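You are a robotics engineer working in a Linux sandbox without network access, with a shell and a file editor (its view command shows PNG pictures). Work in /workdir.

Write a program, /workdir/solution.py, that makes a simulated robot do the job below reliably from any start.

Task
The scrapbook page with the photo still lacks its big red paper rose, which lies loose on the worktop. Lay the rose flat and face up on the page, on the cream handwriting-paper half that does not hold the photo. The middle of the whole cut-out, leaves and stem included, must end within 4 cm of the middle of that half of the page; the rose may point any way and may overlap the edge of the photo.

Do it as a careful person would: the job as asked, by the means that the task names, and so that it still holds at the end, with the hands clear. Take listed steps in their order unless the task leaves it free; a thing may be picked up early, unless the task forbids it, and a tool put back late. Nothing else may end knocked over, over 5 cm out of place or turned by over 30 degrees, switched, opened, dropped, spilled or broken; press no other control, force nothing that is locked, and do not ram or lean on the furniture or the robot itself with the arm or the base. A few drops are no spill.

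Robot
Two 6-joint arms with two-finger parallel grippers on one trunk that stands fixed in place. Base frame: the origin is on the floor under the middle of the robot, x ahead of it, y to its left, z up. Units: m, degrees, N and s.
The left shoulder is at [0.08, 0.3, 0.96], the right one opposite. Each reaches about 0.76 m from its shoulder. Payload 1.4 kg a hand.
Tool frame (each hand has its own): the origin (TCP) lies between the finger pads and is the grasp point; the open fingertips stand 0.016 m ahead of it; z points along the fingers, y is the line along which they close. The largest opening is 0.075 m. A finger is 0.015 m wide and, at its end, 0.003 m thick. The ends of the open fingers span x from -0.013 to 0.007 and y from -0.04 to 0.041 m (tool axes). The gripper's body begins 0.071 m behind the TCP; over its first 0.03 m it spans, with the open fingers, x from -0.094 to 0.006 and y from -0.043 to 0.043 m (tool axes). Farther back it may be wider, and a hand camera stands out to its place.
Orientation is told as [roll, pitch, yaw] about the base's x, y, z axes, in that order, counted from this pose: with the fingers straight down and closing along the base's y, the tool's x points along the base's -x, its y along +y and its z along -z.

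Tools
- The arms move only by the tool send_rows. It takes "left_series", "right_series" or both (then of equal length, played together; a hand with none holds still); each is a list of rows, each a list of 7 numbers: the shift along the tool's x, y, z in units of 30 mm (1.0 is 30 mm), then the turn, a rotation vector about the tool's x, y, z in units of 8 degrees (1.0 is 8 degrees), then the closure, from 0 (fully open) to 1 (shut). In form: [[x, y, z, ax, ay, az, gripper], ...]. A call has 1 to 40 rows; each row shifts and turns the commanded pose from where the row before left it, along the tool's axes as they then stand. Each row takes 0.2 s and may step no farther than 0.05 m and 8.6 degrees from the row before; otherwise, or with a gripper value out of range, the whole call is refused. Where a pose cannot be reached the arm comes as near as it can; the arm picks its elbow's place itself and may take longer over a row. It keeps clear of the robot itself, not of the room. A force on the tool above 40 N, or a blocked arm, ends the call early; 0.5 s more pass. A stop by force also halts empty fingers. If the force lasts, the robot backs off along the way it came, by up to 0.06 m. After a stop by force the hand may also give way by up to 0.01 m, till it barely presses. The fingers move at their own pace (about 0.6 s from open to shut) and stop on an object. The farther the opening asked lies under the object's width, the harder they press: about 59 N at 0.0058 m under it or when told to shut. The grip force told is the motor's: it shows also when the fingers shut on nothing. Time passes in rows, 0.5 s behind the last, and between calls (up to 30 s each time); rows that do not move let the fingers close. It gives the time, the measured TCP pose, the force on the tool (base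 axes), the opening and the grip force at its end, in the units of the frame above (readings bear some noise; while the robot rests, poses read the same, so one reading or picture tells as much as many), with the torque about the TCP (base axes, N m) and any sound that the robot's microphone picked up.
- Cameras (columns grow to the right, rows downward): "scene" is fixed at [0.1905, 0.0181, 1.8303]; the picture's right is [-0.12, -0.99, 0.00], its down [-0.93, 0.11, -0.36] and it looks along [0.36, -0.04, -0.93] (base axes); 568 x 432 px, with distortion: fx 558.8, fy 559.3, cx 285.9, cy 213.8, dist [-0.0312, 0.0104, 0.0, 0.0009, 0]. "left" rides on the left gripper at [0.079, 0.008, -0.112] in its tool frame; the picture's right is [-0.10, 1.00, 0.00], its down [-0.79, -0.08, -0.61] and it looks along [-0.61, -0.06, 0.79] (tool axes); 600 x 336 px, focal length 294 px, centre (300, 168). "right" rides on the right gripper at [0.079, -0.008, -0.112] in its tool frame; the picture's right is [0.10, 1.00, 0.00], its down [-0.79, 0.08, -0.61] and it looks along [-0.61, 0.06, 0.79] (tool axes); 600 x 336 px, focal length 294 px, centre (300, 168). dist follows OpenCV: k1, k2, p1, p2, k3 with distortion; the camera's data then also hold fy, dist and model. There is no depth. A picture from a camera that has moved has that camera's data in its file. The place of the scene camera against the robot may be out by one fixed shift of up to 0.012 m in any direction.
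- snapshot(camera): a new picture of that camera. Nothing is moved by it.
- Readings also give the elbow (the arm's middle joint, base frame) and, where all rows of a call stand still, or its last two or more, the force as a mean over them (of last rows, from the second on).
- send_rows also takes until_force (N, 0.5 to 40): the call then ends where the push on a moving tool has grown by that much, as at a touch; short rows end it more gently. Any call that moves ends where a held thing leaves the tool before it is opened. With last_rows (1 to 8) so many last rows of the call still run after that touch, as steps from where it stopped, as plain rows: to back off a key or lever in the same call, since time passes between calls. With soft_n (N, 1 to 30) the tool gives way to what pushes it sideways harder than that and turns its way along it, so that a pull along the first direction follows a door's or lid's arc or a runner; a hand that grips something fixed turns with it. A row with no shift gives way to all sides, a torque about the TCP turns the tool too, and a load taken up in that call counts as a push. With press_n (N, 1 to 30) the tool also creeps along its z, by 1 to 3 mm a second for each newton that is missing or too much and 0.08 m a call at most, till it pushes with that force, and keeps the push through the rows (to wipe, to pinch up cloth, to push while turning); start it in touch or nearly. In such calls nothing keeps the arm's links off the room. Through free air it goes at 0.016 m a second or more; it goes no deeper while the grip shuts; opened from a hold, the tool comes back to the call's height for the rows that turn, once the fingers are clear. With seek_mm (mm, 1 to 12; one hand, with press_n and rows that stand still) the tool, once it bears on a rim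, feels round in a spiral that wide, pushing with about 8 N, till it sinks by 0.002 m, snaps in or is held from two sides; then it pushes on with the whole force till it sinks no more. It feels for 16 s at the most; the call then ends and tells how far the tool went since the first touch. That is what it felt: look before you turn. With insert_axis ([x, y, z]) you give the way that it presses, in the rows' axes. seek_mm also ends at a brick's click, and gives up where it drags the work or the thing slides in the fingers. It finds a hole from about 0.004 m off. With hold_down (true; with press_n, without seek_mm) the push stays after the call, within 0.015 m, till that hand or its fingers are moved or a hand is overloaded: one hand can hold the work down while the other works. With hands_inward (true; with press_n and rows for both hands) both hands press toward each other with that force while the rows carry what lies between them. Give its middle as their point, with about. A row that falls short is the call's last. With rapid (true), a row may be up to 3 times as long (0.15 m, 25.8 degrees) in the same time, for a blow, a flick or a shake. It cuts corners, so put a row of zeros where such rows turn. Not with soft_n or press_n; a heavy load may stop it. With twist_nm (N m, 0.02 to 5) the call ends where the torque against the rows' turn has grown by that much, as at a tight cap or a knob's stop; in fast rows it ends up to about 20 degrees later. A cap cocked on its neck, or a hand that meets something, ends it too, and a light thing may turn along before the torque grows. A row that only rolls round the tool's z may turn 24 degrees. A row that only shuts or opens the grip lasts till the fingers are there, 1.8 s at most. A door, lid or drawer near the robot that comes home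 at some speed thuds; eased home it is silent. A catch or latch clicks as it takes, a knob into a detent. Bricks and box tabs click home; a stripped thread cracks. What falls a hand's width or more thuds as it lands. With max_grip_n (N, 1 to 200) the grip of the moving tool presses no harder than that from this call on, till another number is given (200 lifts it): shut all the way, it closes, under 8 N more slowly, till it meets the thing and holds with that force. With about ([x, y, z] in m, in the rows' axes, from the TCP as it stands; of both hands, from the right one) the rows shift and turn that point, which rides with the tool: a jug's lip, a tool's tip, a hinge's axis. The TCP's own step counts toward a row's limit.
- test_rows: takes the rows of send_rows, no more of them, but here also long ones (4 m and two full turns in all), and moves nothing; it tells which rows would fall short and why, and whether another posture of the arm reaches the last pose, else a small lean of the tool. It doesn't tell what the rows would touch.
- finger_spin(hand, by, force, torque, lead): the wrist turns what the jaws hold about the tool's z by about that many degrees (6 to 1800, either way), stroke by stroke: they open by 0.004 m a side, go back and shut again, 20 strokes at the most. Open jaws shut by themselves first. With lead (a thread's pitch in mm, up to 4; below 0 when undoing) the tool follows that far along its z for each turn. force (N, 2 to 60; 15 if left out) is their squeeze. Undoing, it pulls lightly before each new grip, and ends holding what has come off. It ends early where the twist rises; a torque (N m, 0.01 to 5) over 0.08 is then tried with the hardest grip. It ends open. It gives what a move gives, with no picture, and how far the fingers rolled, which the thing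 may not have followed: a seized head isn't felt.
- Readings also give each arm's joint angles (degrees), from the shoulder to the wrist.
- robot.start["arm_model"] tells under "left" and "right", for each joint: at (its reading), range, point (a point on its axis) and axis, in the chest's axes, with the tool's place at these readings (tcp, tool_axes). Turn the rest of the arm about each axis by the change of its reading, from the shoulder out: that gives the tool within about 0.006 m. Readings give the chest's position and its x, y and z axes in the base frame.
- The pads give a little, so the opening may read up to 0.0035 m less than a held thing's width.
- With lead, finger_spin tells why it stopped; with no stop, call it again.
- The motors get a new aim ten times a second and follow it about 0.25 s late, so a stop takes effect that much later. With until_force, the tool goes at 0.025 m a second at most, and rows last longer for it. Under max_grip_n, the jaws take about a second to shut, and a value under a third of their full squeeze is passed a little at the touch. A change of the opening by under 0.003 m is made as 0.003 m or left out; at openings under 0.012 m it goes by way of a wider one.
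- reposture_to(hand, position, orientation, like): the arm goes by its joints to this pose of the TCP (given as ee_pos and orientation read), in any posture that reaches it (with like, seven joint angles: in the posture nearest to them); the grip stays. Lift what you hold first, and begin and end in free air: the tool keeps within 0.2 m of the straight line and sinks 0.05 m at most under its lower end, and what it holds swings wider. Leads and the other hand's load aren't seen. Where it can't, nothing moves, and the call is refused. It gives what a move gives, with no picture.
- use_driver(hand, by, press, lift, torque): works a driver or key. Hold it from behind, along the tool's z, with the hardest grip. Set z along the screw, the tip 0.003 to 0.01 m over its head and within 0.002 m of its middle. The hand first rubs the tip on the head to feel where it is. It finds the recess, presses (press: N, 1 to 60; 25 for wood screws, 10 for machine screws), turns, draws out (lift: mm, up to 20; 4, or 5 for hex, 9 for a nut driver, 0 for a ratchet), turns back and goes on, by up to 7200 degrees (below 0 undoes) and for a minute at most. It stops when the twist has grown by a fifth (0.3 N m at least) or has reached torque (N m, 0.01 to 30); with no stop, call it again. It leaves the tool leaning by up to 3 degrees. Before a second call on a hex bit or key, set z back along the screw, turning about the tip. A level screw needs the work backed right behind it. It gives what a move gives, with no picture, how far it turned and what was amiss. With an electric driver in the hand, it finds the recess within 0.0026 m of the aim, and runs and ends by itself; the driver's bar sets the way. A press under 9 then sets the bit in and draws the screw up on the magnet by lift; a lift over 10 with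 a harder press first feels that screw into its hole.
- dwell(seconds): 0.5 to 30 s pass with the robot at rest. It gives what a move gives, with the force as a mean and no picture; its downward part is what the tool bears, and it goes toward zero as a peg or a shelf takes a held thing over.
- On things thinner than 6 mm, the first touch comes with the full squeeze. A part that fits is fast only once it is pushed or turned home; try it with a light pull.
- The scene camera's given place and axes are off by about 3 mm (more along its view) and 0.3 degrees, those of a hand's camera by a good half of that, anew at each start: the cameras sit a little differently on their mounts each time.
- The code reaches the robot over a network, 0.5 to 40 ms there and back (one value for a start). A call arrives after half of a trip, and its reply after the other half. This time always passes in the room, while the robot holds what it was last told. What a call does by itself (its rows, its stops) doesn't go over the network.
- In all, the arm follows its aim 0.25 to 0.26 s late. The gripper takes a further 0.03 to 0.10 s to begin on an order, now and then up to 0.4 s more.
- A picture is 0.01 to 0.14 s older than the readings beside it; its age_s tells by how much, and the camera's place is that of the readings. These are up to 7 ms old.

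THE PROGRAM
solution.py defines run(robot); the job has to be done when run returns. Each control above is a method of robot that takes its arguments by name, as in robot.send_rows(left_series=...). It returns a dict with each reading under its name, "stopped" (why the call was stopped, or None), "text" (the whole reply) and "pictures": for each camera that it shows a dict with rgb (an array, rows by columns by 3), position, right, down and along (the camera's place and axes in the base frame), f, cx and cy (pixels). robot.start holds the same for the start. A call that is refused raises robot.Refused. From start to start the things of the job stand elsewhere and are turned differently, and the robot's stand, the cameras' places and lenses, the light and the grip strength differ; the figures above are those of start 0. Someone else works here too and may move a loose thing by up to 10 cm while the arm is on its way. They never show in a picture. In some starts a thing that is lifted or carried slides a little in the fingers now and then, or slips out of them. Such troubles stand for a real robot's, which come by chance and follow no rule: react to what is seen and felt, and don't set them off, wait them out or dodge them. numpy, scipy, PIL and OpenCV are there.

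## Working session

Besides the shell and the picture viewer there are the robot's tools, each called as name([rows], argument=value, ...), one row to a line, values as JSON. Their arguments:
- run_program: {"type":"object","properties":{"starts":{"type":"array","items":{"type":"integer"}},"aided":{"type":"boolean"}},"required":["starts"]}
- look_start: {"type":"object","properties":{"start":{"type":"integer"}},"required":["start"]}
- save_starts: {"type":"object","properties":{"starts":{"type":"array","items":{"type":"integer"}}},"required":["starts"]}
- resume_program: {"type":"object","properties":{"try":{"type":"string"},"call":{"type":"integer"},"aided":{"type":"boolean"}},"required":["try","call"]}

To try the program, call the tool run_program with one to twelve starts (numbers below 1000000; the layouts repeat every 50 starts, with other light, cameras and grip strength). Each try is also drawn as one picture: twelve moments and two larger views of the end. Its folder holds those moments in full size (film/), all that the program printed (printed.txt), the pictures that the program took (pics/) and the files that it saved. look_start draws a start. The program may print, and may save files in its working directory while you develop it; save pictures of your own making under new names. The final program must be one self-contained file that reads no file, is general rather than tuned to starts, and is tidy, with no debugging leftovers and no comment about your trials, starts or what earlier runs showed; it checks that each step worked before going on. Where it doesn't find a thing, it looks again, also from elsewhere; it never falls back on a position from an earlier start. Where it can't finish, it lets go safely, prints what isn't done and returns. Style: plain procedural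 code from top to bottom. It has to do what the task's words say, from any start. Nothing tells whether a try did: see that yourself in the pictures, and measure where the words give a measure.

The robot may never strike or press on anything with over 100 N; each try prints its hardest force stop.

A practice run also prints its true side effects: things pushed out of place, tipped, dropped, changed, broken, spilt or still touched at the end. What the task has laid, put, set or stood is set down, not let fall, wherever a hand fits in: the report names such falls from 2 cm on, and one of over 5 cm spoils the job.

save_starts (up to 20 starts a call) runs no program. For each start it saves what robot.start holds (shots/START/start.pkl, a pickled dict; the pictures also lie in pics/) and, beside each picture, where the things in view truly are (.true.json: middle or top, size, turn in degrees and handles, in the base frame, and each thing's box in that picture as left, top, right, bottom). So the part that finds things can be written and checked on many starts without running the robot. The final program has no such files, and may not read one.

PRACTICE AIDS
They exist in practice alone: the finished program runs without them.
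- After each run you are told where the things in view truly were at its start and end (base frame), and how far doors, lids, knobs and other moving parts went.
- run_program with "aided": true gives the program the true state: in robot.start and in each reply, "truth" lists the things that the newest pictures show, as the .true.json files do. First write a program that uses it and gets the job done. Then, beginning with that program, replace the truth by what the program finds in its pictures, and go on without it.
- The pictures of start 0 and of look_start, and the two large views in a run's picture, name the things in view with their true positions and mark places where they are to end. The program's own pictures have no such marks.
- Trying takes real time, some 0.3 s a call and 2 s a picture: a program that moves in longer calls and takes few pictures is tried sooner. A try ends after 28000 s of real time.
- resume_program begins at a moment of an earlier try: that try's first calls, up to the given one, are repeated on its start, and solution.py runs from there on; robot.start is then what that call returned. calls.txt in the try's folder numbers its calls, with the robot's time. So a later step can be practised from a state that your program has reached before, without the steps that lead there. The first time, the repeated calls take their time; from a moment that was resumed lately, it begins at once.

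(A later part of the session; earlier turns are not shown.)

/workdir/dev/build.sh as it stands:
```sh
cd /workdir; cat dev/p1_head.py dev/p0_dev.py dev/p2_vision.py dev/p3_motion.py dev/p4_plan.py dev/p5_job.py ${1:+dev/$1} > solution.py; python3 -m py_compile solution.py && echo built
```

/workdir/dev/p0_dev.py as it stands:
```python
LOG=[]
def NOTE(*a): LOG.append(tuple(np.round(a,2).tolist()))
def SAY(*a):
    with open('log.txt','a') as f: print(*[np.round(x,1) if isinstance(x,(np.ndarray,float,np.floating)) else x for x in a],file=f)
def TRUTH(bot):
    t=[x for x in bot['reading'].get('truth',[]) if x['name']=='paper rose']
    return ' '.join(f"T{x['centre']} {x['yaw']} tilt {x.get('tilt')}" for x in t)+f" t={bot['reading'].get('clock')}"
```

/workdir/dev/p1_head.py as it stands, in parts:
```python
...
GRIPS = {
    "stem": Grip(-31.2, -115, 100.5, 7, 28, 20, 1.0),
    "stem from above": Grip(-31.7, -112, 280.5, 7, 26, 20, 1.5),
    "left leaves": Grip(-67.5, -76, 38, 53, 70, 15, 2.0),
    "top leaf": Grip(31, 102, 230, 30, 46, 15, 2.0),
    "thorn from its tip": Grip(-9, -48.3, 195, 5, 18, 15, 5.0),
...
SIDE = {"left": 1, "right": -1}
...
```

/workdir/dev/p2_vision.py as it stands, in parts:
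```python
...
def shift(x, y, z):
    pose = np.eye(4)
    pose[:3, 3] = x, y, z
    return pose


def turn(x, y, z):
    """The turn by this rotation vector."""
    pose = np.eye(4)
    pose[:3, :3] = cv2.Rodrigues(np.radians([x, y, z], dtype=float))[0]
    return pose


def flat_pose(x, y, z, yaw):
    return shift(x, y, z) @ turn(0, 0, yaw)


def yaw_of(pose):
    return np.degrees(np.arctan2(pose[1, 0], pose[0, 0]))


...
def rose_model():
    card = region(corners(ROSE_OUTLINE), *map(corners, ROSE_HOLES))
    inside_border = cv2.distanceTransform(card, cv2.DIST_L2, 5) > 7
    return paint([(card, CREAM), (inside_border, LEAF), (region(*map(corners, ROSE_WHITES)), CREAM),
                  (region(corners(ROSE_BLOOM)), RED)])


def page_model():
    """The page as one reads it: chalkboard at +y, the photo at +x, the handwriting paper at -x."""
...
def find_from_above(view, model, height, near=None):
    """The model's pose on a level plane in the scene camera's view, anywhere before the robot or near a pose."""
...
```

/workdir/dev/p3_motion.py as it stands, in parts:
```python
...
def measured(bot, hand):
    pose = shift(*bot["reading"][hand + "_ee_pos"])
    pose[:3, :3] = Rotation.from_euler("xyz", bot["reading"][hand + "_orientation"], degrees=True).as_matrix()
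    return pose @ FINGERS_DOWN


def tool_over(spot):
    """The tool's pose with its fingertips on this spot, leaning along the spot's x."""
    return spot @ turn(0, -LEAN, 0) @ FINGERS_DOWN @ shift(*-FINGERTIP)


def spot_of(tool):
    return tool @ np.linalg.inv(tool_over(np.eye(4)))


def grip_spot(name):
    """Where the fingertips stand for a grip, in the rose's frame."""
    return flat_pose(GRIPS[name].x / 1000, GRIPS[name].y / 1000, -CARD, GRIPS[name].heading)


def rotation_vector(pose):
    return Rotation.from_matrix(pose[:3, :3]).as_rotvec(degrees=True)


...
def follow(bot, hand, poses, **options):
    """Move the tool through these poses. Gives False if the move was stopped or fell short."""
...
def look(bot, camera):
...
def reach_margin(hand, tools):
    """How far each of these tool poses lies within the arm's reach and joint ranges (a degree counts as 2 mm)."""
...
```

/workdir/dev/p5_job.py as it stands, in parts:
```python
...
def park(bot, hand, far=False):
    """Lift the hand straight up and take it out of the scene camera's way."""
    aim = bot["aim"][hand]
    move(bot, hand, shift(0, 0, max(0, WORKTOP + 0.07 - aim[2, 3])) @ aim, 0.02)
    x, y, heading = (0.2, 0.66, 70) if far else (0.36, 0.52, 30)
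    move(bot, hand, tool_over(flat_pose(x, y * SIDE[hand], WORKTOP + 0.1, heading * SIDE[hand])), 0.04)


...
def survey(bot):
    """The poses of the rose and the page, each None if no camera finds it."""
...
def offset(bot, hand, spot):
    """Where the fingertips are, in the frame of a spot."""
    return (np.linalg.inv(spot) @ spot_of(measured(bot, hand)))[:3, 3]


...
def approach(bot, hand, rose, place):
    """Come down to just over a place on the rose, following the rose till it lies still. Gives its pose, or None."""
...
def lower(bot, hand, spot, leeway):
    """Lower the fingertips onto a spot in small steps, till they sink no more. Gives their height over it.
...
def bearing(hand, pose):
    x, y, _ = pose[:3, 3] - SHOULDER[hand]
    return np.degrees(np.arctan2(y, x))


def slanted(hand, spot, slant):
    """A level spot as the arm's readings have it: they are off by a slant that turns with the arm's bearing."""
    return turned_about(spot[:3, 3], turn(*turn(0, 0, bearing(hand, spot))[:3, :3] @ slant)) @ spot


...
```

```bash
cd /workdir; head -30 runs/020_start22/log.txt | cut -c1-260; echo; head -14 runs/020_start31/log.txt | cut -c1-260; echo; cut -c1-200 runs/020_start28/log.txt; cat dev/t_cover.py dev/t_plan.py
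```

```text
survey scene [ 573.1 -268.    52.1] [562.8  90.2 -90. ] [(0.8, 1.0), (0.67, 1.0)] T[0.58, -0.26, 0.903] 52.0 tilt 0 t=8.0
DO right stem from above heading -27.4 to [ 474.8 -224.5] -15.0 False
   high chg 14.1 tip [-136.2  -10.4   67.7] tilt [-2.2  3.3] [(0.69, 0.73)] T[0.58, -0.26, 0.903] 52.0 tilt 0 t=12.6
   low chg 53.3 tip [-75.5 -48.4  25.2] tilt [-1.   3.4] [(0.09, 0.42), (0.65, 0.52)] T[0.621, -0.225, 0.903] 52.0 tilt 0 t=15.1
   high chg 3.9 tip [-135.3   -0.2   53.3] tilt [-2.2  2.7] [(0.68, 0.87)] T[0.621, -0.225, 0.903] 52.0 tilt 0 t=17.2
   low chg 2.4 tip [-54.3   1.   31.9] tilt [-2.1  3.7] [(0.6, 0.42)] T[0.621, -0.225, 0.903] 52.0 tilt 0 t=19.4
   FAILED 26.4 T[0.621, -0.225, 0.903] 52.0 tilt 0 t=19.4
survey scene [ 614.2 -233.2   51.9] [562.8  90.2 -90. ] [(0.79, 1.0), (0.67, 1.0)] T[0.621, -0.225, 0.903] 52.0 tilt 0 t=23.5
DO right stem from above heading -27.6 to [ 474.7 -224.5] -15.0 False
   high chg 14.0 tip [-142.   -13.    67.7] tilt [-2.2  3.2] [(0.7, 0.76)] T[0.621, -0.225, 0.903] 52.0 tilt 0 t=28.4
   low chg 4.2 tip [-58.   -0.5  27. ] tilt [-1.9  3.6] [(0.61, 0.46)] T[0.621, -0.225, 0.903] 52.0 tilt 0 t=30.9
   FAILED 26.4 T[0.621, -0.225, 0.903] 52.0 tilt 0 t=30.9
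survey scene [ 614.2 -233.2   51.9] [562.8  90.2 -90. ] [(0.79, 1.0), (0.67, 1.0)] T[0.621, -0.225, 0.903] 52.0 tilt 0 t=34.9
DO right stem from above heading -27.6 to [ 474.8 -224.5] -15.0 False
   high chg 13.3 tip [-135.2  -11.7   66.1] tilt [-2.2  3.2] [(0.7, 0.76)] T[0.621, -0.225, 0.903] 52.0 tilt 0 t=39.8
   low chg 3.8 tip [-52.2  -0.1  27. ] tilt [-1.8  3.6] [(0.6, 0.46)] T[0.621, -0.225, 0.903] 52.0 tilt 0 t=42.2
   FAILED 26.4 T[0.621, -0.225, 0.903] 52.0 tilt 0 t=42.2
survey scene [ 614.2 -233.2   51.9] [562.8  90.2 -90. ] [(0.79, 1.0), (0.67, 1.0)] T[0.621, -0.225, 0.903] 52.0 tilt 0 t=46.2
DO right stem from above heading -27.6 to [ 474.7 -224.5] -15.0 False
   high chg 13.0 tip [-134.4  -11.1   68.8] tilt [-2.2  3.2] [(0.7, 0.71)] T[0.621, -0.225, 0.903] 52.0 tilt 0 t=51.0
   low chg 4.2 tip [-54.    0.   27.6] tilt [-1.9  3.7] [(0.6, 0.45)] T[0.621, -0.225, 0.903] 52.0 tilt 0 t=53.5
   FAILED 26.4 T[0.621, -0.225, 0.903] 52.0 tilt 0 t=53.5
survey scene [ 614.2 -233.2   51.9] [562.8  90.2 -90. ] [(0.79, 1.0), (0.67, 1.0)] T[0.621, -0.225, 0.903] 52.0 tilt 0 t=57.7
DO right stem from above heading -27.6 to [ 474.7 -224.5] -15.0 False
   high chg 13.7 tip [-138.1  -12.7   67.2] tilt [-2.2  3.2] [(0.69, 0.73)] T[0.621, -0.225, 0.903] 52.0 tilt 0 t=62.7
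   low chg 3.6 tip [-57.5   1.2  29.5] tilt [-2.   3.7] [(0.61, 0.44)] T[0.621, -0.225, 0.903] 52.0 tilt 0 t=65.2
   FAILED 26.4 T[0.621, -0.225, 0.903] 52.0 tilt 0 t=65.2
survey scene [ 614.2 -233.2   51.9] [562.8  90.2 -90. ] [(0.79, 1.0), (0.67, 1.0)] T[0.621, -0.225, 0.903] 52.0 tilt 0 t=69.2
DO right stem from above heading -27.6 to [ 474.7 -224.5] -15.0 False
   high chg 13.9 tip [-133.9  -11.9   68.5] tilt [-2.2  3.3] [(0.69, 0.73)] T[0.621, -0.225, 0.903] 52.0 tilt 0 t=73.9

survey scene [ 640.8 -406.3   24.2] [627.1   3.7 -90.1] [(0.7, 1.0), (0.66, 1.0)] T[0.634, -0.413, 0.903] 24.0 tilt 0 t=8.0
DO right stem from above heading -55.3 to [ 540.  -309.9] 5.0 False
   high chg 10.9 tip [-137.9   10.8   61.1] tilt [-0.1 -1.9] [(0.71, 0.85)] T[0.634, -0.413, 0.903] 24.0 tilt 0 t=12.6
   low chg 4.1 tip [-55.6   4.3  31.8] tilt [-0.2 -1.5] [(0.65, 0.43)] T[0.634, -0.413, 0.903] 24.0 tilt 0 t=14.9
   FAILED 26.3 T[0.634, -0.413, 0.903] 24.0 tilt 0 t=14.9
survey scene [ 640.8 -406.3   24.2] [627.1   3.7 -90.1] [(0.7, 1.0), (0.66, 1.0)] T[0.634, -0.413, 0.903] 24.0 tilt 0 t=18.5
DO right stem from above heading -55.3 to [ 540.  -309.9] 5.0 False
   high chg 10.6 tip [-140.8   10.9   60.6] tilt [-0.2 -2. ] [(0.71, 0.85)] T[0.634, -0.413, 0.903] 24.0 tilt 0 t=23.2
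   low chg 5.0 tip [-57.5   5.9  31.7] tilt [-0.2 -1.7] [(0.65, 0.42)] T[0.634, -0.413, 0.903] 24.0 tilt 0 t=25.5
   FAILED 26.3 T[0.634, -0.413, 0.903] 24.0 tilt 0 t=25.5
survey scene [ 640.8 -406.3   24.2] [627.1   3.7 -90.1] [(0.7, 1.0), (0.66, 1.0)] T[0.634, -0.413, 0.903] 24.0 tilt 0 t=29.1
DO right stem from above heading -55.3 to [ 540.  -309.9] 5.0 False
   high chg 10.7 tip [-133.8    9.9   62. ] tilt [-0.2 -1.9] [(0.71, 0.83)] T[0.634, -0.413, 0.903] 24.0 tilt 0 t=33.5
   low chg 4.5 tip [-52.9   6.2  32.3] tilt [-0.3 -1.6] [(0.66, 0.42)] T[0.634, -0.413, 0.903] 24.0 tilt 0 t=36.0

survey scene [ 590.9 -250.8  130.8] [623.4 104.8 -89.7] [(0.83, 1.0), (0.68, 1.0)] T[0.586, -0.258, 0.903] 131.0 tilt 0 t=7.9
DO right top leaf heading 0.8 to [ 530.6 -202.9] -160.0 False
   high chg 18.2 tip [-31.2   7.4  70. ] tilt [-0.1  4. ] [(0.24, 0.96), (0.77, 0.95)] T[0.586, -0.258, 0.903] 131.0 tilt 0 t=12.5
   low chg 4.1 tip [-4.9  3.7 13.6] tilt [-0.1  4. ] [(0.79, 0.74)] T[0.586, -0.258, 0.903] 131.0 tilt 0 t=14.9
   land [-1.2, 1.5, 16.8, 0.8] .. [-0.1, 0.4, 1.4, 6.4] [0.6, 0.1, -0.9, 6.6] [0.7, 0.2, -1.0, 9.0] [0.8, 0.5, -1.0, 11.5] [-2.9, 0.4, 6.4]
   closed 29.7 [ 3.5  0.6 -1.3]
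   lifted [-1.   0.3  8.5]
!!! stopped stopped in row 21 (right hand): the held thing left the tool; the commanded pose is now the measured one [] [-11.3, 44.3, 0.0, 59.0, 71.5, 48.9, -76.5] 21
   FAILED 0.8 T[0.542, -0.199, 0.903] -174.0 tilt 0 t=31.7
survey scene [ 546.6 -192.6 -174.1] [623.4 104.8 -89.7] [(0.82, 1.0), (0.68, 1.0)] T[0.542, -0.199, 0.903] -174.0 tilt 0 t=38.3
DO right top leaf heading 55.9 to [ 530.6 -202.9] -160.0 False
   high chg 10.0 tip [-28.6   0.3  67.2] tilt [1.2 3.6] [(0.76, 0.87)] T[0.542, -0.199, 0.903] -174.0 tilt 0 t=44.3
   low chg 2.8 tip [-2.   2.5 23.3] tilt [1.6 3.9] [(0.68, 0.75)] T[0.542, -0.199, 0.903] -174.0 tilt 0 t=46.1
   land [-1.3, 1.3, 16.8, 0.8] .. [0.2, -1.0, 3.3, 5.8] [-0.0, -0.2, 1.0, 6.0] [0.1, -0.2, 0.4, 7.9] [-0.2, -0.5, 0.4, 10.4] [0.9, -1.3, 4.4]
   closed 29.7 [ 3.3 -0.9  0.4]
   lifted [-1.3  0.7  5.7]
   brought T[0.532, -0.207, 0.918] -162.0 tilt 1 t=58.4 29.7 [-0.5  0.3 16.8] [-10.3, 4.4, -2.4]
   land [-0.0, 0.0, 10.5, 1.8] .. [-0.3, -2.1, -0.6, 6.2] [-0.4, -1.8, -3.0, 6.3] [-0.5, -1.8, -3.1, 8.8] [-0.1, -1.7, -3.1, 11.3] [1.7, -1.1, 3.1]
survey scene [ 538.9 -200.8 -162.1] [623.4 104.8 -89.7] [(0.82, 1.0), (0.68, 1.0)] T[0.534, -0.208, 0.903] -162.0 tilt 0 t=71.4
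DO left stem heading -61.6 to [618.1 180.2] -120.0 True
   high chg 28.2 tip [-44.7  12.4  46.3] tilt [-3.8 -2. ] [(0.14, 0.8), (0.81, 0.56)] T[0.534, -0.209, 0.903] -162.0 tilt 0 t=77.8
   low chg 91.5 tip [-92.3  21.6  22.9] tilt [-3.6 -1.3] [(0.24, 0.48), (0.8, 0.44)] T[0.566, -0.299, 0.903] -162.0 tilt 0 t=80.0
   high chg 12.8 tip [-92.1 -17.8  43.7] tilt [-4.6 -2.4] [(0.86, 0.41)] T[0.566, -0.299, 0.903] -162.0 tilt 0 t=82.0
   FAILED 28.1 T[0.566, -0.299, 0.903] -162.0 tilt 0 t=82.0
survey scene [ 571.1 -292.  -161.5] [623.4 104.8 -89.7] [(0.82, 1.0), (0.68, 1.0)] T[0.566, -0.299, 0.903] -162.0 tilt 0 t=87.2
DO right thorn from its tip heading 33.5 to [ 529.9 -204.5] -140.0 False
   high chg 16.7 tip [-49.2   3.3  71.7] tilt [0.4 4.1] [(0.14, 0.82), (0.75, 0.64)] T[0.566, -0.299, 0.903] -162.0 tilt 0 t=92.3
   low chg 5.5 tip [-7.8  4.4 13. ] tilt [0.3 4.1] [(0.64, 0.6)] T[0.566, -0.299, 0.903] -162.0 tilt 0 t=94.7
   land [-1.6, -0.4, 17.7, 1.7] .. [3.0, -2.2, 3.3, 10.8] [4.4, -3.0, 2.9, 12.9] [5.7, -4.3, 2.7, 15.2] [6.7, -4.7, 2.3, 17.3] [3.7, -0.8, 6.6]
   closed 0.0 [ 8.4 -1.3  2.7]
   FAILED 0.0 T[0.566, -0.299, 0.903] -162.0 tilt 0 t=104.9
survey scene [ 571.1 -292.  -161.6] [623.4 104.8 -89.7] [(0.82, 1.0), (0.68, 1.0)] T[0.566, -0.299, 0.903] -162.0 tilt 0 t=110.3
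DO right thorn from its tip heading 33.4 to [ 530.  -204.5] -140.0 False
   high chg 16.6 tip [-50.8   4.5  70.2] tilt [0.4 4.2] [(0.15, 0.81), (0.75, 0.64)] T[0.566, -0.299, 0.903] -162.0 tilt 0 t=115.1
   low chg 5.7 tip [-6.2  3.9 12.5] tilt [0.3 4.1] [(0.63, 0.59)] T[0.566, -0.299, 0.903] -162.0 tilt 0 t=117.5
   land [-1.7, 0.8, 18.9, 2.9] .. [0.6, 0.2, 4.8, 7.3] [0.4, 0.9, 1.0, 6.0] [0.5, 0.8, -0.3, 7.2] [0.5, 0.6, -0.3, 9.7] [-0.6, -1.5, 3.7]
   closed 4.1 [ 3.7  1.1 -0.2]
!!! stopped stopped in row 4 (right hand): the held thing left the tool; the commanded pose is now the measured one [] [0.7, 33.5, 0.0, 77.0, 39.2, 69.0, -27.4] 4
   FAILED 0.0 T[0.563, -0.299, 0.903] -167.0 tilt 0 t=128.3
survey scene [ 567.8 -291.7 -167.3] [623.4 104.8 -89.7] [(0.82, 1.0), (0.68, 1.0)] T[0.563, -0.299, 0.903] -167.0 tilt 0 t=133.5
DO right top leaf heading 62.7 to [ 530.6 -202.9] -160.0 False
   high chg 6.0 tip [-37.9  33.3  56.2] tilt [1.7 3.2] [(0.79, 0.92)] T[0.563, -0.299, 0.903] -167.0 tilt 0 t=139.5
   FAILED 45.9 T[0.563, -0.299, 0.903] -167.0 tilt 0 t=139.5
survey scene [ 567.8 -291.6 -167.3] [623.4 104.8 -89.7] [(0.82, 1.0), (0.68, 1.0)] T[0.563, -0.299, 0.903] -167.0 tilt 0 t=144.4
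DO right top leaf heading 62.7 to [ 530.6 -202.9] -160.0 False
   high chg 6.4 tip [-40.6  34.7  56.4] tilt [1.7 3.2] [(0.79, 0.91)] T[0.563, -0.299, 0.903] -167.0 tilt 0 t=150.4
   FAILED 45.9 T[0.563, -0.299, 0.903] -167.0 tilt 0 t=150.4
survey scene [ 567.8 -291.6 -167.3] [623.4 104.8 -89.7] [(0.82, 1.0), (0.68, 1.0)] T[0.563, -0.299, 0.903] -167.0 tilt 0 t=155.4
DO right thorn from its tip heading 27.7 to [ 529.9 -204.4] -140.0 False
   high chg 17.7 tip [-44.8   7.3  72.6] tilt [0.3 4.2] [(0.14, 0.82), (0.75, 0.63)] T[0.563, -0.299, 0.903] -167.0 tilt 0 t=160.2
   low chg 5.6 tip [-6.8  2.1 12.3] tilt [0.2 4.2] [(0.63, 0.61)] T[0.563, -0.299, 0.903] -167.0 tilt 0 t=162.6
   land [-1.7, -0.8, 18.6, 2.6] .. [2.3, -1.1, 3.3, 10.8] [3.7, -1.3, 2.8, 12.8] [7.5, -1.9, 2.4, 14.9] [8.3, -2.7, 2.1, 17.1] [-1.1, -0.4, 3.3]
   closed 4.3 [ 5.   1.  -0.6]
   lifted [ 0.8 -0.8 16.9]
!!! stopped stopped in row 9 (right hand): the held thing left the tool; the commanded pose is now the measured one [] [10.2, 26.9, 0.0, 89.6, 36.6, 63.0, -36.8] 9
   FAILED 0.0 T[0.516, -0.219, 0.903] -148.0 tilt 0 t=177.2
survey scene [ 520.9 -212.5 -148.2] [623.4 104.8 -89.7] [(0.82, 1.0), (0.68, 1.0)] T[0.516, -0.219, 0.903] -148.0 tilt 0 t=183.1
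DO left stem heading -47.7 to [618.1 180.2] -120.0 True
   high chg 25.0 tip [-35.8  20.3  43.9] tilt [-4.2 -1.4] [(0.15, 0.8), (0.82, 0.61)] T[0.516, -0.219, 0.903] -148.0 tilt 0 t=189.6
   low chg 2.4 tip [-5.3  4.2 12.9] tilt [-4.6 -1.3] [(0.79, 0.52)] T[0.516, -0.219, 0.903] -148.0 tilt 0 t=191.6
   land [-1.1, 4.3, 12.1, -3.9] .. [0.8, -0.5, 2.0, 3.0] [0.8, -0.1, 0.6, 4.1] [0.8, -0.7, 0.2, 6.2] [0.8, -0.6, 0.3, 8.8] [5.1, -3.8, 6.1]
   closed 6.5 [ 5.2 -1.4  0.1]
   lifted [-3.   1.5  6.9]
   brought T[0.602, 0.18, 0.924] -123.0 tilt 2 t=208.6 6.5 [-3.6  0.3 13.3] [5.8, 0.1, -0.5]
   over goal [ 9.6 -5. ] -2.9 [(0.52, 1.0), (0.47, 1.0), (0.52, 1.0), (0.23, 1.0)] T[0.602, 0.18, 0.924] -123.0 tilt 2 t=208.6
   land [0.0, 0.0, 32.2, -4.4] .. [1.7, 0.5, 9.2, 4.6] [4.4, 1.0, 9.4, 8.8] [6.7, 1.2, 9.5, 12.9] [7.7, 2.4, 9.4, 16.8] [3.2, 0.2, 5.5]
survey scene [ 621.8  183.2 -122.9] [623.4 104.8 -89.7] [(0.64, 1.0), (0.63, 0.82)] T[0.619, 0.178, 0.904] -123.0 tilt 0 t=223.3
DONE 4.7 moves 9
import json
exec(''.join(open(f'dev/{p}.py').read() for p in ('p1_head','p0_dev','p2_vision','p3_motion')))
rng=np.random.default_rng(0); P=[]
for s in range(40):
    t=json.load(open(f'/workdir/shots/{s}/pics/000_scene.true.json'))['things']
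    r=[x for x in t if x['name']=='paper rose'][0]['centre']
    for k in range(300):
        a=rng.uniform(0,6.283); d=rng.uniform(.05,.1)*(rng.random()<0.4)
        P.append(flat_pose(r[0]+d*np.cos(a)+rng.normal()*.007,r[1]+d*np.sin(a),0.904,rng.uniform(0,360)))
P=np.array(P)
G={'stem':(-31.2,-115,100.5),'thorn':(-11,-46.8,195),'thornf':(-12,-47.2,15),'leaf':(31,103,230),'w294':(-49,-87,294),'w114':(-49,-86,114),'w38':(-67,-76,38),'stemf':(-31.8,-110,279)}
for LEAN in (40,43,45):
    ok={n:np.maximum(*[reach_margin(h,P@flat_pose(x/1000,y/1000,-0.004,a)@tool_over(shift(0,0,0.012))) for h in SIDE])>0.003 for n,(x,y,a) in G.items()}
    f=lambda names:round(100*(1-np.any([ok[n] for n in names],0).mean()),1)
    print(LEAN,'all',f(G),{n:f([m for m in G if m!=n]) for n in G},'narrow only',f(['stem','thorn','thornf']),f(['stem','thorn','thornf','stemf']))
    if LEAN==40:
        bad=P[~np.any(list(ok.values()),0)]; print(np.histogram([yaw_of(b)%360 for b in bad],np.arange(0,361,20))[0],np.percentile(bad[:,0,3],[5,25,50,75]).round(3))
import json,time,collections
exec(''.join(open(f'dev/{p}.py').read() for p in ('p1_head','p0_dev','p2_vision','p3_motion','p4_plan')))
for s in range(40):
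    t=json.load(open(f'/workdir/shots/{s}/pics/000_scene.true.json'))['things']
    r=[x for x in t if x['name']=='paper rose'][0]; p=[x for x in t if x['name']=='scrapbook page'][0]
    rose=flat_pose(*r['centre'][:2],0.904,r['yaw']); page=flat_pose(*p['centre'][:2],0.901,-90); out=f"{s} {r['centre'][:2]} {r['yaw']} {p['centre'][:2]}:"
    for i in range(6):
        if gap(rose@shift(*MIDDLE),goal_of(page))<CLOSE_ENOUGH: break
        t0=time.time(); pl=plan_move(rose,page,dict.fromkeys(GRIPS,0)); dt=time.time()-t0
        if pl is None: out+=' NONE'; break
        h,n,tg,op=pl; sk=0
        m0=reach_margin(h,tool_over(rose@grip_spot(n)@turn(0,0,sk)@shift(0,0,0.025))); m1=reach_margin(h,tool_over(tg@grip_spot(n)@shift(0,0,0.025)))
        out+=f" [{h[0]} {n[:5]}{n[-5:]} h{yaw_of(rose@grip_spot(n))+sk:.0f}>{yaw_of(tg@grip_spot(n)):.0f} m{m0*1000:.0f}/{m1*1000:.0f} d{gap(tg@shift(*MIDDLE),goal_of(page))*1000:.0f}]"; rose=tg
    print(out)
print(dt)
```

View /workdir/dev/rose_sharp.png

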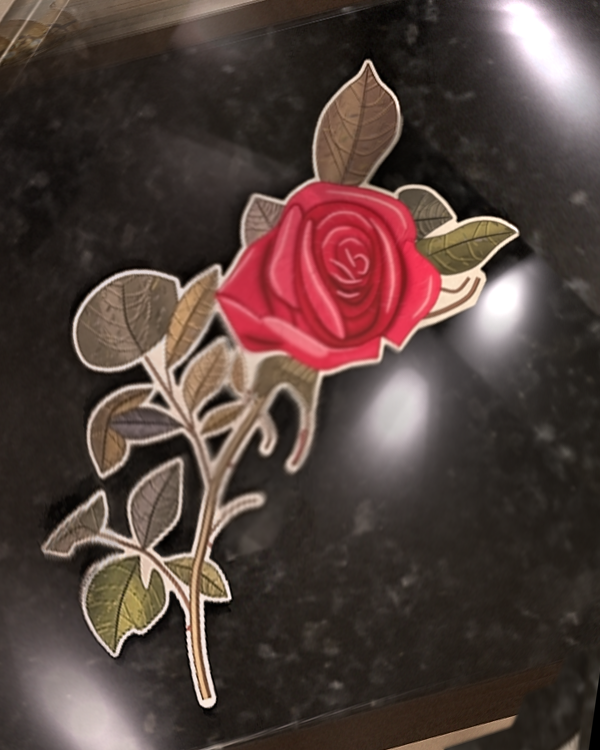

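```bash
cd /workdir; for f in t_clear.py t_foot.py ex5.py ex3.py ex4.py ex6.py ex7.py; do echo "== $f"; cat dev/$f | cut -c1-220 | head -50; done
```

```text
== t_clear.py
import sys; sys.path.insert(0,'/workdir')
import numpy as np, cv2
import solution as S
K=6
def P(p): return np.int32(np.c_[(p[:,0]+110)*K,(140-p[:,1])*K])
img=np.full((280*K,220*K,3),255,np.uint8)
cv2.fillPoly(img,[P(S.corners(S.ROSE_OUTLINE))]+[P(S.corners(h)) for h in S.ROSE_HOLES],(190,190,190))
cols=[(255,0,0),(0,140,0),(0,0,255),(200,0,200),(0,150,200),(200,120,0),(0,0,0)]
for (n,g),c in zip(S.GRIPS.items(),cols):
    h=np.radians(g.heading); R=np.array([[np.cos(h),-np.sin(h)],[np.sin(h),np.cos(h)]])
    for op,th in ((g.opening,2),(g.width,1)):
      for s in (-1,1):
        f=np.array([[-3.4,s*op/2],[4.8,s*op/2],[4.8,s*(op/2+3)],[-3.4,s*(op/2+3)]])@R.T+[g.x,g.y]
        cv2.polylines(img,[P(f)],True,c,th)
cv2.imwrite('/workdir/dev/v.png',img[:, :])
== t_foot.py
import sys
exec(open('dev/p1_head.py').read()+open('dev/p0_dev.py').read()+open('dev/p2_vision.py').read()+open('dev/p3_motion.py').read())
m=rose_model(); S=4
img=cv2.resize(m[...,:3]+(1-m[...,3:])*30,None,fx=S,fy=S,interpolation=cv2.INTER_CUBIC).clip(0,255).astype(np.uint8)[...,::-1].copy()
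def P(p): return np.int32((np.array(p)+CANVAS/2)*S)
G=eval(sys.argv[1])
for n,(x,y,h,op) in G.items():
    f=np.array([np.cos(np.radians(h)),np.sin(np.radians(h))]); l=np.array([-f[1],f[0]]); c=np.array([x,y])
    for s in (-1,1):
        q=[c+s*l*(op/2+a)+f*b for a,b in ((0,-5),(3.5,-5),(3.5,5),(0,5))]
        cv2.polylines(img,[P(q)],True,(0,255,0),1)
    cv2.arrowedLine(img,tuple(P(c-10*f).tolist()),tuple(P(c+6*f).tolist()),(255,255,0),1)
img=img[::-1][150:-150,250:-250]
cv2.imwrite('dev/v.png',img)
== ex5.py
SA,TT,TR,LL,TL='stem from above','thorn from its tip','thorn from its root','left leaves','top leaf'
PLAN={52:[(SA,90),(TL,160),(TL,75),(SA,10),(LL,-60),(LL,15),(SA,50)],
      -16:[(LL,15),(SA,80),(TL,150),(TL,190),(TL,80),(SA,10),(LL,-50)],
      95:[(TL,160),(TL,70),(SA,10),(LL,-70),(LL,10),(SA,90),(TL,195)]}
def run(robot):
    bot = {"robot": robot, "reading": robot.start, "closure": dict.fromkeys(SIDE, 0.0),
           "rose": rose_model(), "page": page_model(), "aided":True}
    bot["aim"] = {hand: measured(bot, hand) for hand in SIDE}
    hand='right'; park(bot,hand); park(bot,'left')
    rose,page=survey(bot)
    for name,yaw in PLAN[min(PLAN,key=lambda k:abs(wrap(k-yaw_of(rose))))]:
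        m=reach_margin(hand,tool_over(rose@grip_spot(name)))*1000
        SAY('DO',name,yaw_of(rose@grip_spot(name)),'margin',m)
        if m<-30: continue
        target=page@flat_pose(0.37,-0.03,0.003,0); target=flat_pose(*target[:3,3],yaw)
        r=take_hold(bot,hand,name,rose,0)
        ok=r is not None and bring(bot,hand,name,r,target,False)
        SAY('RESULT',name,r is not None,ok,bot['reading']['right_width']*1000)
        let_go(bot,hand,name)
        rose=find_from_above(look(bot,'scene'),bot['rose'],0.904); SAY('   after',TRUTH(bot),'target',target[:2,3]*1000,yaw_of(target))
== ex3.py

def run(robot):
    bot={'robot':robot,'reading':robot.start,'closure':{'left':0.,'right':0.},'rose':rose_model()}
    bot['aim']={h:measured(bot,h) for h in SIDE}
    h='right'
    move(bot,h,shift(0,0,0.09)@bot['aim'][h]); SAY(list(bot['reading'])); SAY(bot['reading']['text'])
    bot['aim'][h]=measured(bot,h)
    move(bot,h,tool_over(flat_pose(0.65,-0.3,0.97,0))); SAY(bot['reading']['text'])
    for x in (0.664,0.667,0.67,0.674,0.68):
        move(bot,h,tool_over(flat_pose(x,-0.3,0.97,0))); SAY(x*1000,reach_margin(h,bot['aim'][h])*1000,bot['reading']['text'].split('chest axes')[-1])
    SAY(robot.test_rows(right_series=[[0,0,1,0,0,0,0]]))
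== ex4.py

GRIPS.update({'wide296':Grip(-50,-85,294,0,57,75,20,1),'wide114':Grip(-50,-85,114,0,57,75,20,1),'leaf245':Grip(31.2,102,245,0,32,50,20,1),'leaf290':Grip(30.5,102,292,0,37,54,20,1),
 'stemf':Grip(-31.8,-110,278,0,7,28,20,1),'wide38':Grip(-68,-76,37,0,54,70,20,1),'side196':Grip(58.6,52.3,196,0,56,72,20,1),'side77':Grip(77,48.5,195,0,36,54,20,1),
 'thornf':GRIPS['thorn, from its root'],'thorn':GRIPS['thorn, from its tip']})
PLAN={37:[('wide296',0,55),('leaf245',0,35),('leaf290',0,55),('stemf',0,35),('wide296',0,55),('leaf245',0,35),('leaf290',0,55)],
      -9:[('wide38',0,-30),('thornf',10,-5),('thornf',-10,-30),('wide38',0,-70),('stem',16,-80),('stem',-16,-70),('wide114',0,-110)],
      168:[('side196',0,140),('side77',0,175),('thorn',10,140),('thorn',-10,175),('side196',0,140),('side77',0,175)]}
def run(robot):
    bot = {"robot": robot, "reading": robot.start, "closure": dict.fromkeys(SIDE, 0.0),
           "rose": rose_model(), "page": page_model()}
    bot["aim"] = {hand: measured(bot, hand) for hand in SIDE}
    hand='right'; park(bot,hand)
    rose,page=survey(bot)
    for name,skew,yaw in PLAN[min(PLAN,key=lambda k:abs(wrap(k-yaw_of(rose))))]:
        rose=flat_pose(*rose[:2,3],0.904,yaw_of(rose))
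        SAY('DO',name,skew,yaw_of(rose@grip_spot(name)),'margin',reach_margin(hand,tool_over(rose@grip_spot(name)))*1000)
        target=page@flat_pose(0.35,-0.03,0.003,0); target=flat_pose(*target[:3,3],yaw)
        take_hold(bot,hand,rose,name,skew)
        ok=0.002<bot['reading']['right_width']<(GRIPS[name].width+6)/1000
        if ok:
            LOG.clear(); r=find_from_hand(look(bot,hand),bot['rose'],spot_of(measured(bot,hand))@np.linalg.inv(grip_spot(name)),0.03,16)
            if r is not None:
                D=np.linalg.inv(r)@spot_of(measured(bot,hand)); SAY('   in rose',D[:3,3]*1000,yaw_of(D)%360,TRUTH(bot))
            ok=bring(bot,hand,name,target,False)
        SAY('RESULT',name,ok,bot['reading']['right_width']*1000)
        let_go(bot,hand,name)
        rose=find_from_above(look(bot,'scene'),bot['rose'],0.904); SAY('   after',TRUTH(bot),'target',target[:2,3]*1000,yaw_of(target))
== ex6.py
LA,TT,TR,LL,LB,TL='low leaves from above','thorn from its tip','thorn from its root','left leaves','low leaves from below','top leaf'
def state(bot,hand,tag,rose,place):
    D=np.linalg.inv(rose@place)@spot_of(measured(bot,hand)); A=np.linalg.inv(rose@place)@spot_of(bot['aim'][hand])
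    LOG.clear(); v=look(bot,hand); r,l,s=fit(v,bot['rose'],rose,(3,2,1.3,1.3),False)
    E=np.linalg.inv(r@place)@spot_of(measured(bot,hand))
    SAY('   ',tag,'w',bot['reading'][hand+'_width']*1000,'aim',A[:3,3]*1000,'read',D[:3,3]*1000,rotation_vector(D),'cam',E[:3,3]*1000,rotation_vector(E),round(l,2),TRUTH(bot))
def run(robot):
    bot = {"robot": robot, "reading": robot.start, "closure": dict.fromkeys(SIDE, 0.0),
           "rose": rose_model(), "page": page_model()}
    bot["aim"] = {hand: measured(bot, hand) for hand in SIDE}
    hand='right'; park(bot,hand); park(bot,'left')
    rose,page=survey(bot)
    PL={52:[(LA,10),(LA,20),(LA,5)],-16:[(TR,10),(TR,10),(LL,10)]}
    for name,force in PL[min(PL,key=lambda k:abs(wrap(k-yaw_of(rose))))]:
        SAY('DO',name,force,yaw_of(rose@grip_spot(name)))
        place=grip_spot(name)
        bot["closure"][hand] = 1 - GRIPS[name].opening / 1000 / FULL_OPENING
        r=approach(bot,hand,rose,place)
        state(bot,hand,'hover',r,place)
        land(bot,hand,r@place)
        state(bot,hand,'landed',r,place)
        set_opening(bot, hand, 0, max_grip_n=force)
        state(bot,hand,'closed',r,place)
        for i in range(5):
            move(bot,hand,shift(0,0,0.004)@bot['aim'][hand])
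            state(bot,hand,'up',r,place)
        let_go(bot,hand,name)
        rose=find_from_above(look(bot,'scene'),bot['rose'],0.904)
== ex7.py
# name: contact x,y, finger heading, side the finger stands on (+1 = its left, pushes to its right)
PUSH={'stemR':(-27.5,-114,100,-1),'stemL':(-35,-115,100,1),'leafL':(14.5,101,258,-1),'leafR':(48.5,105,262,1)}
def push(bot,hand,rose,name,skew,angle):
    x,y,h,side=PUSH[name]
    contact=flat_pose(x/1000,y/1000,-CARD,h)
    place=contact@shift(0,side*0.013,0)@turn(0,0,skew)
    SAY('DO',name,skew,angle,'heading',yaw_of(rose@place),'margin',reach_margin(hand,tool_over(rose@place))*1000)
    if reach_margin(hand,tool_over(rose@place))<0: return
    bot['closure'][hand]=1
    r=approach(bot,hand,rose,place)
    if r is None or not land(bot,hand,r@place): SAY('   no landing'); return
    tips = spot_of(measured(bot, hand)); level=flat_pose(*tips[:3, 3], yaw_of(r@place))
    slant = rotation_vector(turn(0, 0, -bearing(hand, level)) @ r @ turn(0, 0, bearing(hand, level) - yaw_of(r)))
    start=level@np.linalg.inv(place)
    lever=contact[:3,3]*[1,1,0]-MIDDLE; pivot=MIDDLE-lever*0.055**2/(lever@lever)
    touch=contact@shift(0,side*0.003,0)@turn(0,0,skew)
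    spots=[start@turned_about(pivot,turn(0,0,a))@touch for a in np.linspace(0,angle,int(abs(angle)/4)+2)]
    want=start@turned_about(pivot,turn(0,0,angle))
    ok=follow(bot,hand,[tool_over(slanted(hand,s,slant)@shift(0,0,-TOUCH)) for s in spots])
    SAY('   pushed',ok,offset(bot,hand,spots[-1])*1000,bot['reading'][hand+'_ft_force'],'want',want[:2,3]*1000,yaw_of(want))
    move(bot,hand,bot['aim'][hand]@shift(0,side*0.008,0))
def run(robot):
    bot = {"robot": robot, "reading": robot.start, "closure": dict.fromkeys(SIDE, 0.0),
           "rose": rose_model(), "page": page_model()}
    bot["aim"] = {hand: measured(bot, hand) for hand in SIDE}
    hand='right'; park(bot,hand); park(bot,'left')
    rose,page=survey(bot)
    for skew,goal in [(0,1),(0,-1),(20,1),(-20,-1),(-20,1),(20,-1),(0,1)]:
        yaw=yaw_of(rose)
        part,h=('stem',wrap(yaw+100)) if abs(wrap(yaw+100))<abs(wrap(yaw+260)) else ('leaf',wrap(yaw+260))
        if abs(h+skew)>65: skew=-np.sign(h)*min(abs(h)-55,35)
        target=45*goal if abs(45*goal-h)>30 else -45*goal
        angle=target-h; name={('stem',1):'stemL',('stem',-1):'stemR',('leaf',1):'leafR',('leaf',-1):'leafL'}[part,int(np.sign(angle))]
        push(bot,hand,rose,name,skew,angle)
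        park(bot,hand)
        rose=find_from_above(look(bot,'scene'),bot['rose'],0.904); SAY('   after',TRUTH(bot))
```

```bash
cd /workdir; export OMP_NUM_THREADS=1; cat > /tmp/m.py <<'E'
exec(''.join(open(f'dev/{p}.py').read() for p in ('p1_head','p0_dev','p2_vision','p3_motion','p4_plan')))
for nm,rose in (('22',flat_pose(.621,-.225,.904,52)),('31',flat_pose(.634,-.413,.904,24)),('28',flat_pose(.566,-.299,.904,-162))):
  for g in GRIPS:
    sp=rose@grip_spot(g)
    print(nm,g,(sp[:2,3]*1000).round(),round(yaw_of(sp)),[int(1000*reach_margin('right',tool_over(sp@shift(0,0,0.016)@turn(0,-e,0)))) for e in (-20,-15,-10,-5,0,3,6,10,15)])
E
python3 /tmp/m.py
```

```text
22 stem [ 692. -320.] 152 [-169, -188, -205, -222, -238, -247, -256, -268, -281]
22 stem from above [ 690. -319.] -28 [-94, -74, -53, -33, -12, 0, 11, 27, 47]
22 left leaves [ 639. -325.] 90 [-87, -89, -91, -94, -97, -99, -101, -105, -109]
22 top leaf [ 560. -138.] -78 [-39, -42, -46, -50, -54, -57, -60, -65, -70]
22 thorn from its tip [ 654. -262.] -113 [-117, -127, -137, -148, -158, -164, -170, -178, -188]
22 thorn from its root [ 652. -265.] 68 [-80, -71, -62, -53, -45, -40, -35, -28, -19]
31 stem [ 652. -531.] 124 [-169, -186, -203, -219, -234, -243, -251, -262, -275]
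31 stem from above [ 651. -528.] -56 [-100, -82, -63, -44, -25, -14, -3, 11, 29]
31 left leaves [ 603. -510.] 62 [-83, -81, -80, -79, -78, -78, -78, -78, -79]
31 top leaf [ 621. -307.] -106 [-78, -85, -92, -99, -106, -110, -115, -121, -129]
31 thorn from its tip [ 645. -461.] -141 [-134, -146, -159, -171, -183, -191, -197, -206, -217]
31 thorn from its root [ 643. -463.] 40 [-85, -73, -61, -49, -36, -29, -21, -12, 0]
28 stem [ 560. -180.] -61 [-15, -14, -13, -12, -1, 2, 5, 8, 10]
28 stem from above [ 562. -183.] 119 [-36, -43, -49, -56, -64, -68, -72, -79, -86]
28 left leaves [ 607. -206.] -124 [-88, -103, -117, -131, -144, -152, -159, -169, -180]
28 top leaf [ 568. -406.] 68 [-22, -19, -17, -18, -19, -19, -20, -22, -24]
28 thorn from its tip [ 560. -250.] 33 [22, 42, 61, 81, 102, 114, 126, 118, 105]
28 thorn from its root [ 562. -248.] -146 [-72, -75, -83, -98, -114, -122, -131, -141, -154]
```

```bash
cd /workdir; for f in ex1.py ex2.py; do echo "== $f"; cat dev/$f | cut -c1-220 | head -60; done; ls runs/002_start1 runs/004_start16; cat shots/22/pics/000_scene.true.json | head -c 2500
```

```text
== ex1.py
def snap(robot,cam='right'):
    r=robot.snapshot(camera=cam)
    t=[x for x in r.get('truth',[]) if x['name']=='paper rose']
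    print('   truth',[(x['centre'],x['yaw'],x.get('tilt'),x.get('foot_top_z')) for x in t])
    return t[0] if t else None
def grip_pose(t,uv,ang,tilt):
    a=np.radians(t['yaw']); c=np.array(t['centre'][:2])+np.array([[np.cos(a),-np.sin(a)],[np.sin(a),np.cos(a)]])@uv
    yaw=(t['yaw']+ang)%180-90
    R=rpy(0,-tilt,yaw)
    return np.array([*c,0.9])-0.016*R[:,2],R
def run(robot):
    h=Hand(robot,'right')
    t=[x for x in robot.start['truth'] if x['name']=='paper rose'][0]
    uv,ang,g=((0.001,0.027),-54,0.0) if abs(t['yaw']-140)<3 else ((0.031,0.101),-12,0.1) if t['yaw']>0 else ((-0.032,-0.111),8,0.5)
    h.go(h.p+[0,0,0.10]); h.g=g
    for dz in (0.06,0.03):
        p,R=grip_pose(t,uv,ang,20)
        h.go(p+[0,0,dz],R); t=snap(robot)
    p,R=grip_pose(t,uv,ang,20)
    for dz in (0.02,0.012,0.008,0.004,0.0,-0.004,-0.008):
        h.go(p+[0,0,dz],R,hold=2)
        if dz in (0.012,0.0,-0.008): snap(robot)
    h.g=1.0
    r=h.go(h.p,hold=10,max_grip_n=5); print(r['text']); snap(robot)
    for dz in (0.01,0.03,0.06):
        r=h.go(p+[0,0,dz],step=0.005); snap(robot)
    print(r['text']); snap(robot,'scene')
    h.go(p+[0,0,0.002],step=0.01); snap(robot)
    h.g=g; h.go(h.p,hold=4)
    h.go(p+[0,0,0.06]); snap(robot)
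== ex2.py
def tip_in(bot,hand,spot):
    D=np.linalg.inv(spot)@spot_of(measured(bot,hand)); return np.r_[D[:3,3]*1000,rotation_vector(D)]
def see(bot,hand,near,G,tag,span=0.13,twist=12):
    LOG.clear(); r=find_from_hand(look(bot,hand),bot['rose'],near,span,twist)
    if r is not None: SAY('  ',tag,'tip',tip_in(bot,hand,r@G),'slope',slope_of(r),LOG[-1],TRUTH(bot))
    else: SAY('  ',tag,'NOT FOUND',LOG,TRUTH(bot))
    return r
def land(bot,hand,rose,Gf):
    G=Gf(rose)
    move(bot,hand,tool_over(rose@G@shift(-0.03,0,0.06)))
    r=see(bot,hand,rose,G,'high')
    for i in range(5):
        if r is None: return None
        rose=r
        move(bot,hand,tool_over(rose@G@shift(0,0,0.008)),0.015)
        r=see(bot,hand,rose,G,'low',0.08,8)
        if r is not None and gap(r,rose)<0.005: break
    rose=r; spot=rose@G
    e=tip_in(bot,hand,spot)/1000; a=np.linalg.inv(spot)@spot_of(bot['aim'][hand])
    off=(a[:2,3]-e[:2])*0.7
    for z in (-0.006,-0.009):
        move(bot,hand,tool_over(spot@shift(*off,z)),0.005); SAY('   z',z*1000,tip_in(bot,hand,spot),bot['reading'][hand+'_ft_force'])
    return rose
def try_grip(bot,hand,name,rose):
    G=grip_spot(name); x,y,hd,w,op,force=GRIPS[name]; bot['closure'][hand]=1-op/75
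    rose=land(bot,hand,rose,lambda r:G); spot=rose@G
    w=set_opening(bot,hand,0,max_grip_n=force); SAY('   closed',w*1000,bot['reading'][hand+'_gripper_force'],tip_in(bot,hand,spot))
    see(bot,hand,rose,G,'closed',0.06,32)
    base=measured(bot,hand); lift=0.003 if name!='stem' else 0.02
    move(bot,hand,shift(0,0,lift)@base,0.005)
    turnby=float(np.clip(wrap(-yaw_of(spot)),-50,50)); turnby=turnby if abs(turnby)>25 else 35.
    M=lambda f:shift(f*np.clip(0.54-rose[0,3],-0.04,0.02),f*(-0.33-rose[1,3])*0.5,0)@turned_about(rose[:3,3],turn(0,0,f*turnby))
    ok=follow(bot,hand,[shift(0,0,lift)@M(f)@base for f in np.linspace(0,1,16)[1:]])
    rose=M(1)@rose; SAY('   moved',ok,bot['reading'][hand+'_width']*1000,'expect',rose[:3,3]*1000,yaw_of(rose))
    see(bot,hand,shift(0,0,lift)@rose,G,'moved',0.06,32)
    move(bot,hand,shift(0,0,-0.003)@M(1)@base,0.005)
    set_opening(bot,hand,op/1000,max_grip_n=200)
    move(bot,hand,tool_over(rose@G@shift(-0.03,0,0.06)))
    r=see(bot,hand,rose,G,'after',0.1,32)
    return rose if r is None else r
NOTCH={'a':(10,90,-10),'b':(43,86,170),'c':(-25,-96,175),'d':(-41,-108,10)}
def try_push(bot,hand,n,rose,angle):
    x,y,d=NOTCH[n]; p=np.array([x,y])/1000; f=np.array([np.cos(np.radians(d)),np.sin(np.radians(d))]); c=np.array([-0.0085,0.0115])
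    r=p-c; w=(r[0]*f[1]-r[1]*f[0])/0.07**2; pivot=c+np.array([-f[1],f[0]])/w
    bot['closure'][hand]=1.0
    Gf=lambda ro:flat_pose(*(p-0.012*f),-CARD,-yaw_of(ro))
    G=Gf(rose); rose=land(bot,hand,rose,Gf); spot=rose@G; z=tip_in(bot,hand,spot)[2]/1000-0.005
    M=lambda a:turned_about([*pivot,0],turn(0,0,a*np.sign(w)))
    pts=[(rose@shift(*(p-k*f),-CARD+z))[:3,3] for k in (0.012,0.006)]+[(rose@M(a)@shift(*p,-CARD+z))[:3,3] for a in np.arange(0,angle+1,3)]
    R=tool_over(spot); 
    ok=follow(bot,hand,[shift(*(q-spot[:3,3]))@R for q in pts])
    rose=rose@M(angle); SAY('   pushed',ok,'expect',rose[:3,3]*1000,yaw_of(rose),bot['reading'][hand+'_ft_force'],'aim-meas',(bot['aim'][hand]-measured(bot,hand))[:3,3]*1000)
    G=flat_pose(*p,-CARD,-yaw_of(rose)); see(bot,hand,rose,G,'pushed',0.08,32)
    move(bot,hand,tool_over(rose@G@shift(*(-0.0*f),0.03)),0.01)
    move(bot,hand,tool_over(rose@G@shift(-0.06,0,0.07)))
    r=see(bot,hand,rose,G,'after',0.1,32)
    return rose if r is None else r
GRIPS.update({'sepal':(7.5,-26,70,6,20,10),'sepal-f':(7.5,-26,250,6,20,10),'thorn-f':(-13,-47.5,20,6,22,10)})
PLAN={76:['top leaf','sepal-f','thorn'],130:['top leaf','side leaves'],-9:['round leaf','thorn-f','small leaf'],-105:['stem','sepal','stem'],89:[('a',60),('b',80),('b',40)],-84:[('c',50),('d',70)]}
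def run(robot):
runs/002_start1:
pics

runs/004_start16:
calls.txt
film
film.png
pics
printed.txt
solution.py
{"time_s": 0.0, "things": [{"name": "paper rose", "centre": [0.58, -0.26, 0.903], "size": [0.189, 0.258, 0.005], "yaw": 52.0, "tilt": 0, "foot_top_z": [0.9, 0.905], "box": [311, 85, 405, 187]}, {"name": "scrapbook page", "centre": [0.57, 0.1, 0.9], "size": [0.305, 0.302, 0.001], "yaw": -90.0, "tilt": 0, "foot_top_z": [0.9, 0.901], "box": [117, 125, 311, 315]}, {"name": "park photo", "centre": [0.522, 0.058, 0.901], "size": [0.102, 0.15, 0.0], "yaw": -90.0, "tilt": 0, "foot_top_z": [0.901, 0.901], "box": [202, 183, 278, 268]}, {"name": "foam square", "centre": [0.683, 0.369, 0.901], "size": [0.012, 0.012, 0.002], "yaw": -90.0, "tilt": 0, "foot_top_z": [0.9, 0.903], "box": [68, 224, 76, 232]}, {"name": "foam square", "centre": [0.683, 0.381, 0.901], "size": [0.012, 0.012, 0.002], "yaw": -90.0, "tilt": 0, "foot_top_z": [0.9, 0.903], "box": [63, 227, 70, 234]}, {"name": "foam square", "centre": [0.683, 0.393, 0.901], "size": [0.012, 0.012, 0.002], "yaw": -90.0, "tilt": 0, "foot_top_z": [0.9, 0.903], "box": [57, 229, 64, 237]}, {"name": "foam square", "centre": [0.695, 0.331, 0.901], "size": [0.012, 0.012, 0.002], "yaw": -90.0, "tilt": 0, "foot_top_z": [0.9, 0.903], "box": [82, 211, 90, 219]}, {"name": "foam square", "centre": [0.683, 0.406, 0.901], "size": [0.012, 0.012, 0.002], "yaw": -90.0, "tilt": 0, "foot_top_z": [0.9, 0.903], "box": [52, 233, 60, 240]}, {"name": "foam square", "centre": [0.695, 0.344, 0.901], "size": [0.012, 0.012, 0.002], "yaw": -90.0, "tilt": 0, "foot_top_z": [0.9, 0.903], "box": [77, 214, 85, 221]}, {"name": "top middle drawer unit drawer", "centre": [0.627, 0.1, 0.779], "handles": [[0.396, 0.1, 0.795]], "moves": "slides", "axis": [-1.0, 0.0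, 0.0], "now": 0.0, "shut_open": [0.0, 0.475], "box": [238, 285, 268, 301]}, {"name": "foam square", "centre": [0.695, 0.356, 0.901], "size": [0.012, 0.012, 0.002], "yaw": -90.0, "tilt": 0, "foot_top_z": [0.9, 0.903], "box": [72, 216, 79, 224]}, {"name": "foam square", "centre": [0.695, 0.369, 0.901], "size": [0.012, 0.012, 0.002], "yaw": -90.0, "tilt": 0, "foot_top_z": [0.9, 0.903], "box": [66, 219, 73, 226]}, {"name": "top right drawer unit drawer", "centre": [0.627, -0.5, 0.779], "handles": [[0.396, -0.5, 0.795]], "moves": "slides", "axis": [-1.0, 0.0, 0.0], "now": 0.0, "shut_open": [0.0, 0.475]}, {"name": "foam square", "centre": [0.695, 0.381, 0.901], "size": [0.012, 0.012, 0.002], "yaw": -90.0, "tilt": 0, "foot_top_z": [0.9, 0.903], "box": [60, 221, 68, 229]}, {"name": "foam square", "centre":
```

```bash
cd /workdir; cat > dev/ex8.py <<'E'
def drag(bot,hand,rose,depth,opening,way,swing,at=(0.02,0.04)):
    p=(rose@[*at,0,1]); head=bearing(hand,shift(*p[:3]))-swing/2
    place=flat_pose(*at,0,head-yaw_of(rose))
    SAY('DO drag',depth,opening,way,swing,'margin',reach_margin(hand,tool_over(rose@place))*1000,TRUTH(bot))
    bot['closure'][hand]=1-opening/75
    r=approach(bot,hand,rose,place)
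    if r is None: SAY('   no approach'); return
    lower(bot,hand,r@place,0.0015)
    tips = spot_of(measured(bot, hand)); level=flat_pose(*tips[:3, 3], yaw_of(r@place))
    slant = rotation_vector(turn(0, 0, -bearing(hand, level)) @ r @ turn(0, 0, bearing(hand, level) - yaw_of(r)))
    spots=[shift(way[0]*f/1000,way[1]*f/1000,0)@level@turn(0,0,swing*f) for f in np.linspace(0,1,16)]
    for part in (spots[:1],spots[1:6],spots[6:11],spots[11:]):
        ok=follow(bot,hand,[tool_over(slanted(hand,s,slant)@shift(0,0,-depth/1000)) for s in part])
        look(bot,'scene')
        SAY('   dragged',ok,offset(bot,hand,part[-1])*1000,bot['reading'][hand+'_ft_force'],TRUTH(bot))
    want=spots[-1]@np.linalg.inv(place); SAY('   want',want[:2,3]*1000,yaw_of(want))
def run(robot):
    bot = {"robot": robot, "reading": robot.start, "closure": dict.fromkeys(SIDE, 0.0),
           "rose": rose_model(), "page": page_model()}
    bot["aim"] = {hand: measured(bot, hand) for hand in SIDE}
    hand='right'; park(bot,hand); park(bot,'left')
    rose,page=survey(bot)
    for depth,opening,way,swing in [(10,40,(-60,0),0),(20,40,(-40,0),0),(15,40,(0,0),50),(15,10,(20,-30),0)]:
        drag(bot,hand,rose,depth,opening,way,swing)
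        park(bot,hand)
        rose=find_from_above(look(bot,'scene'),bot['rose'],0.904); SAY('   after',TRUTH(bot))
E
sh dev/build.sh ex8.py
```

```text
built
```

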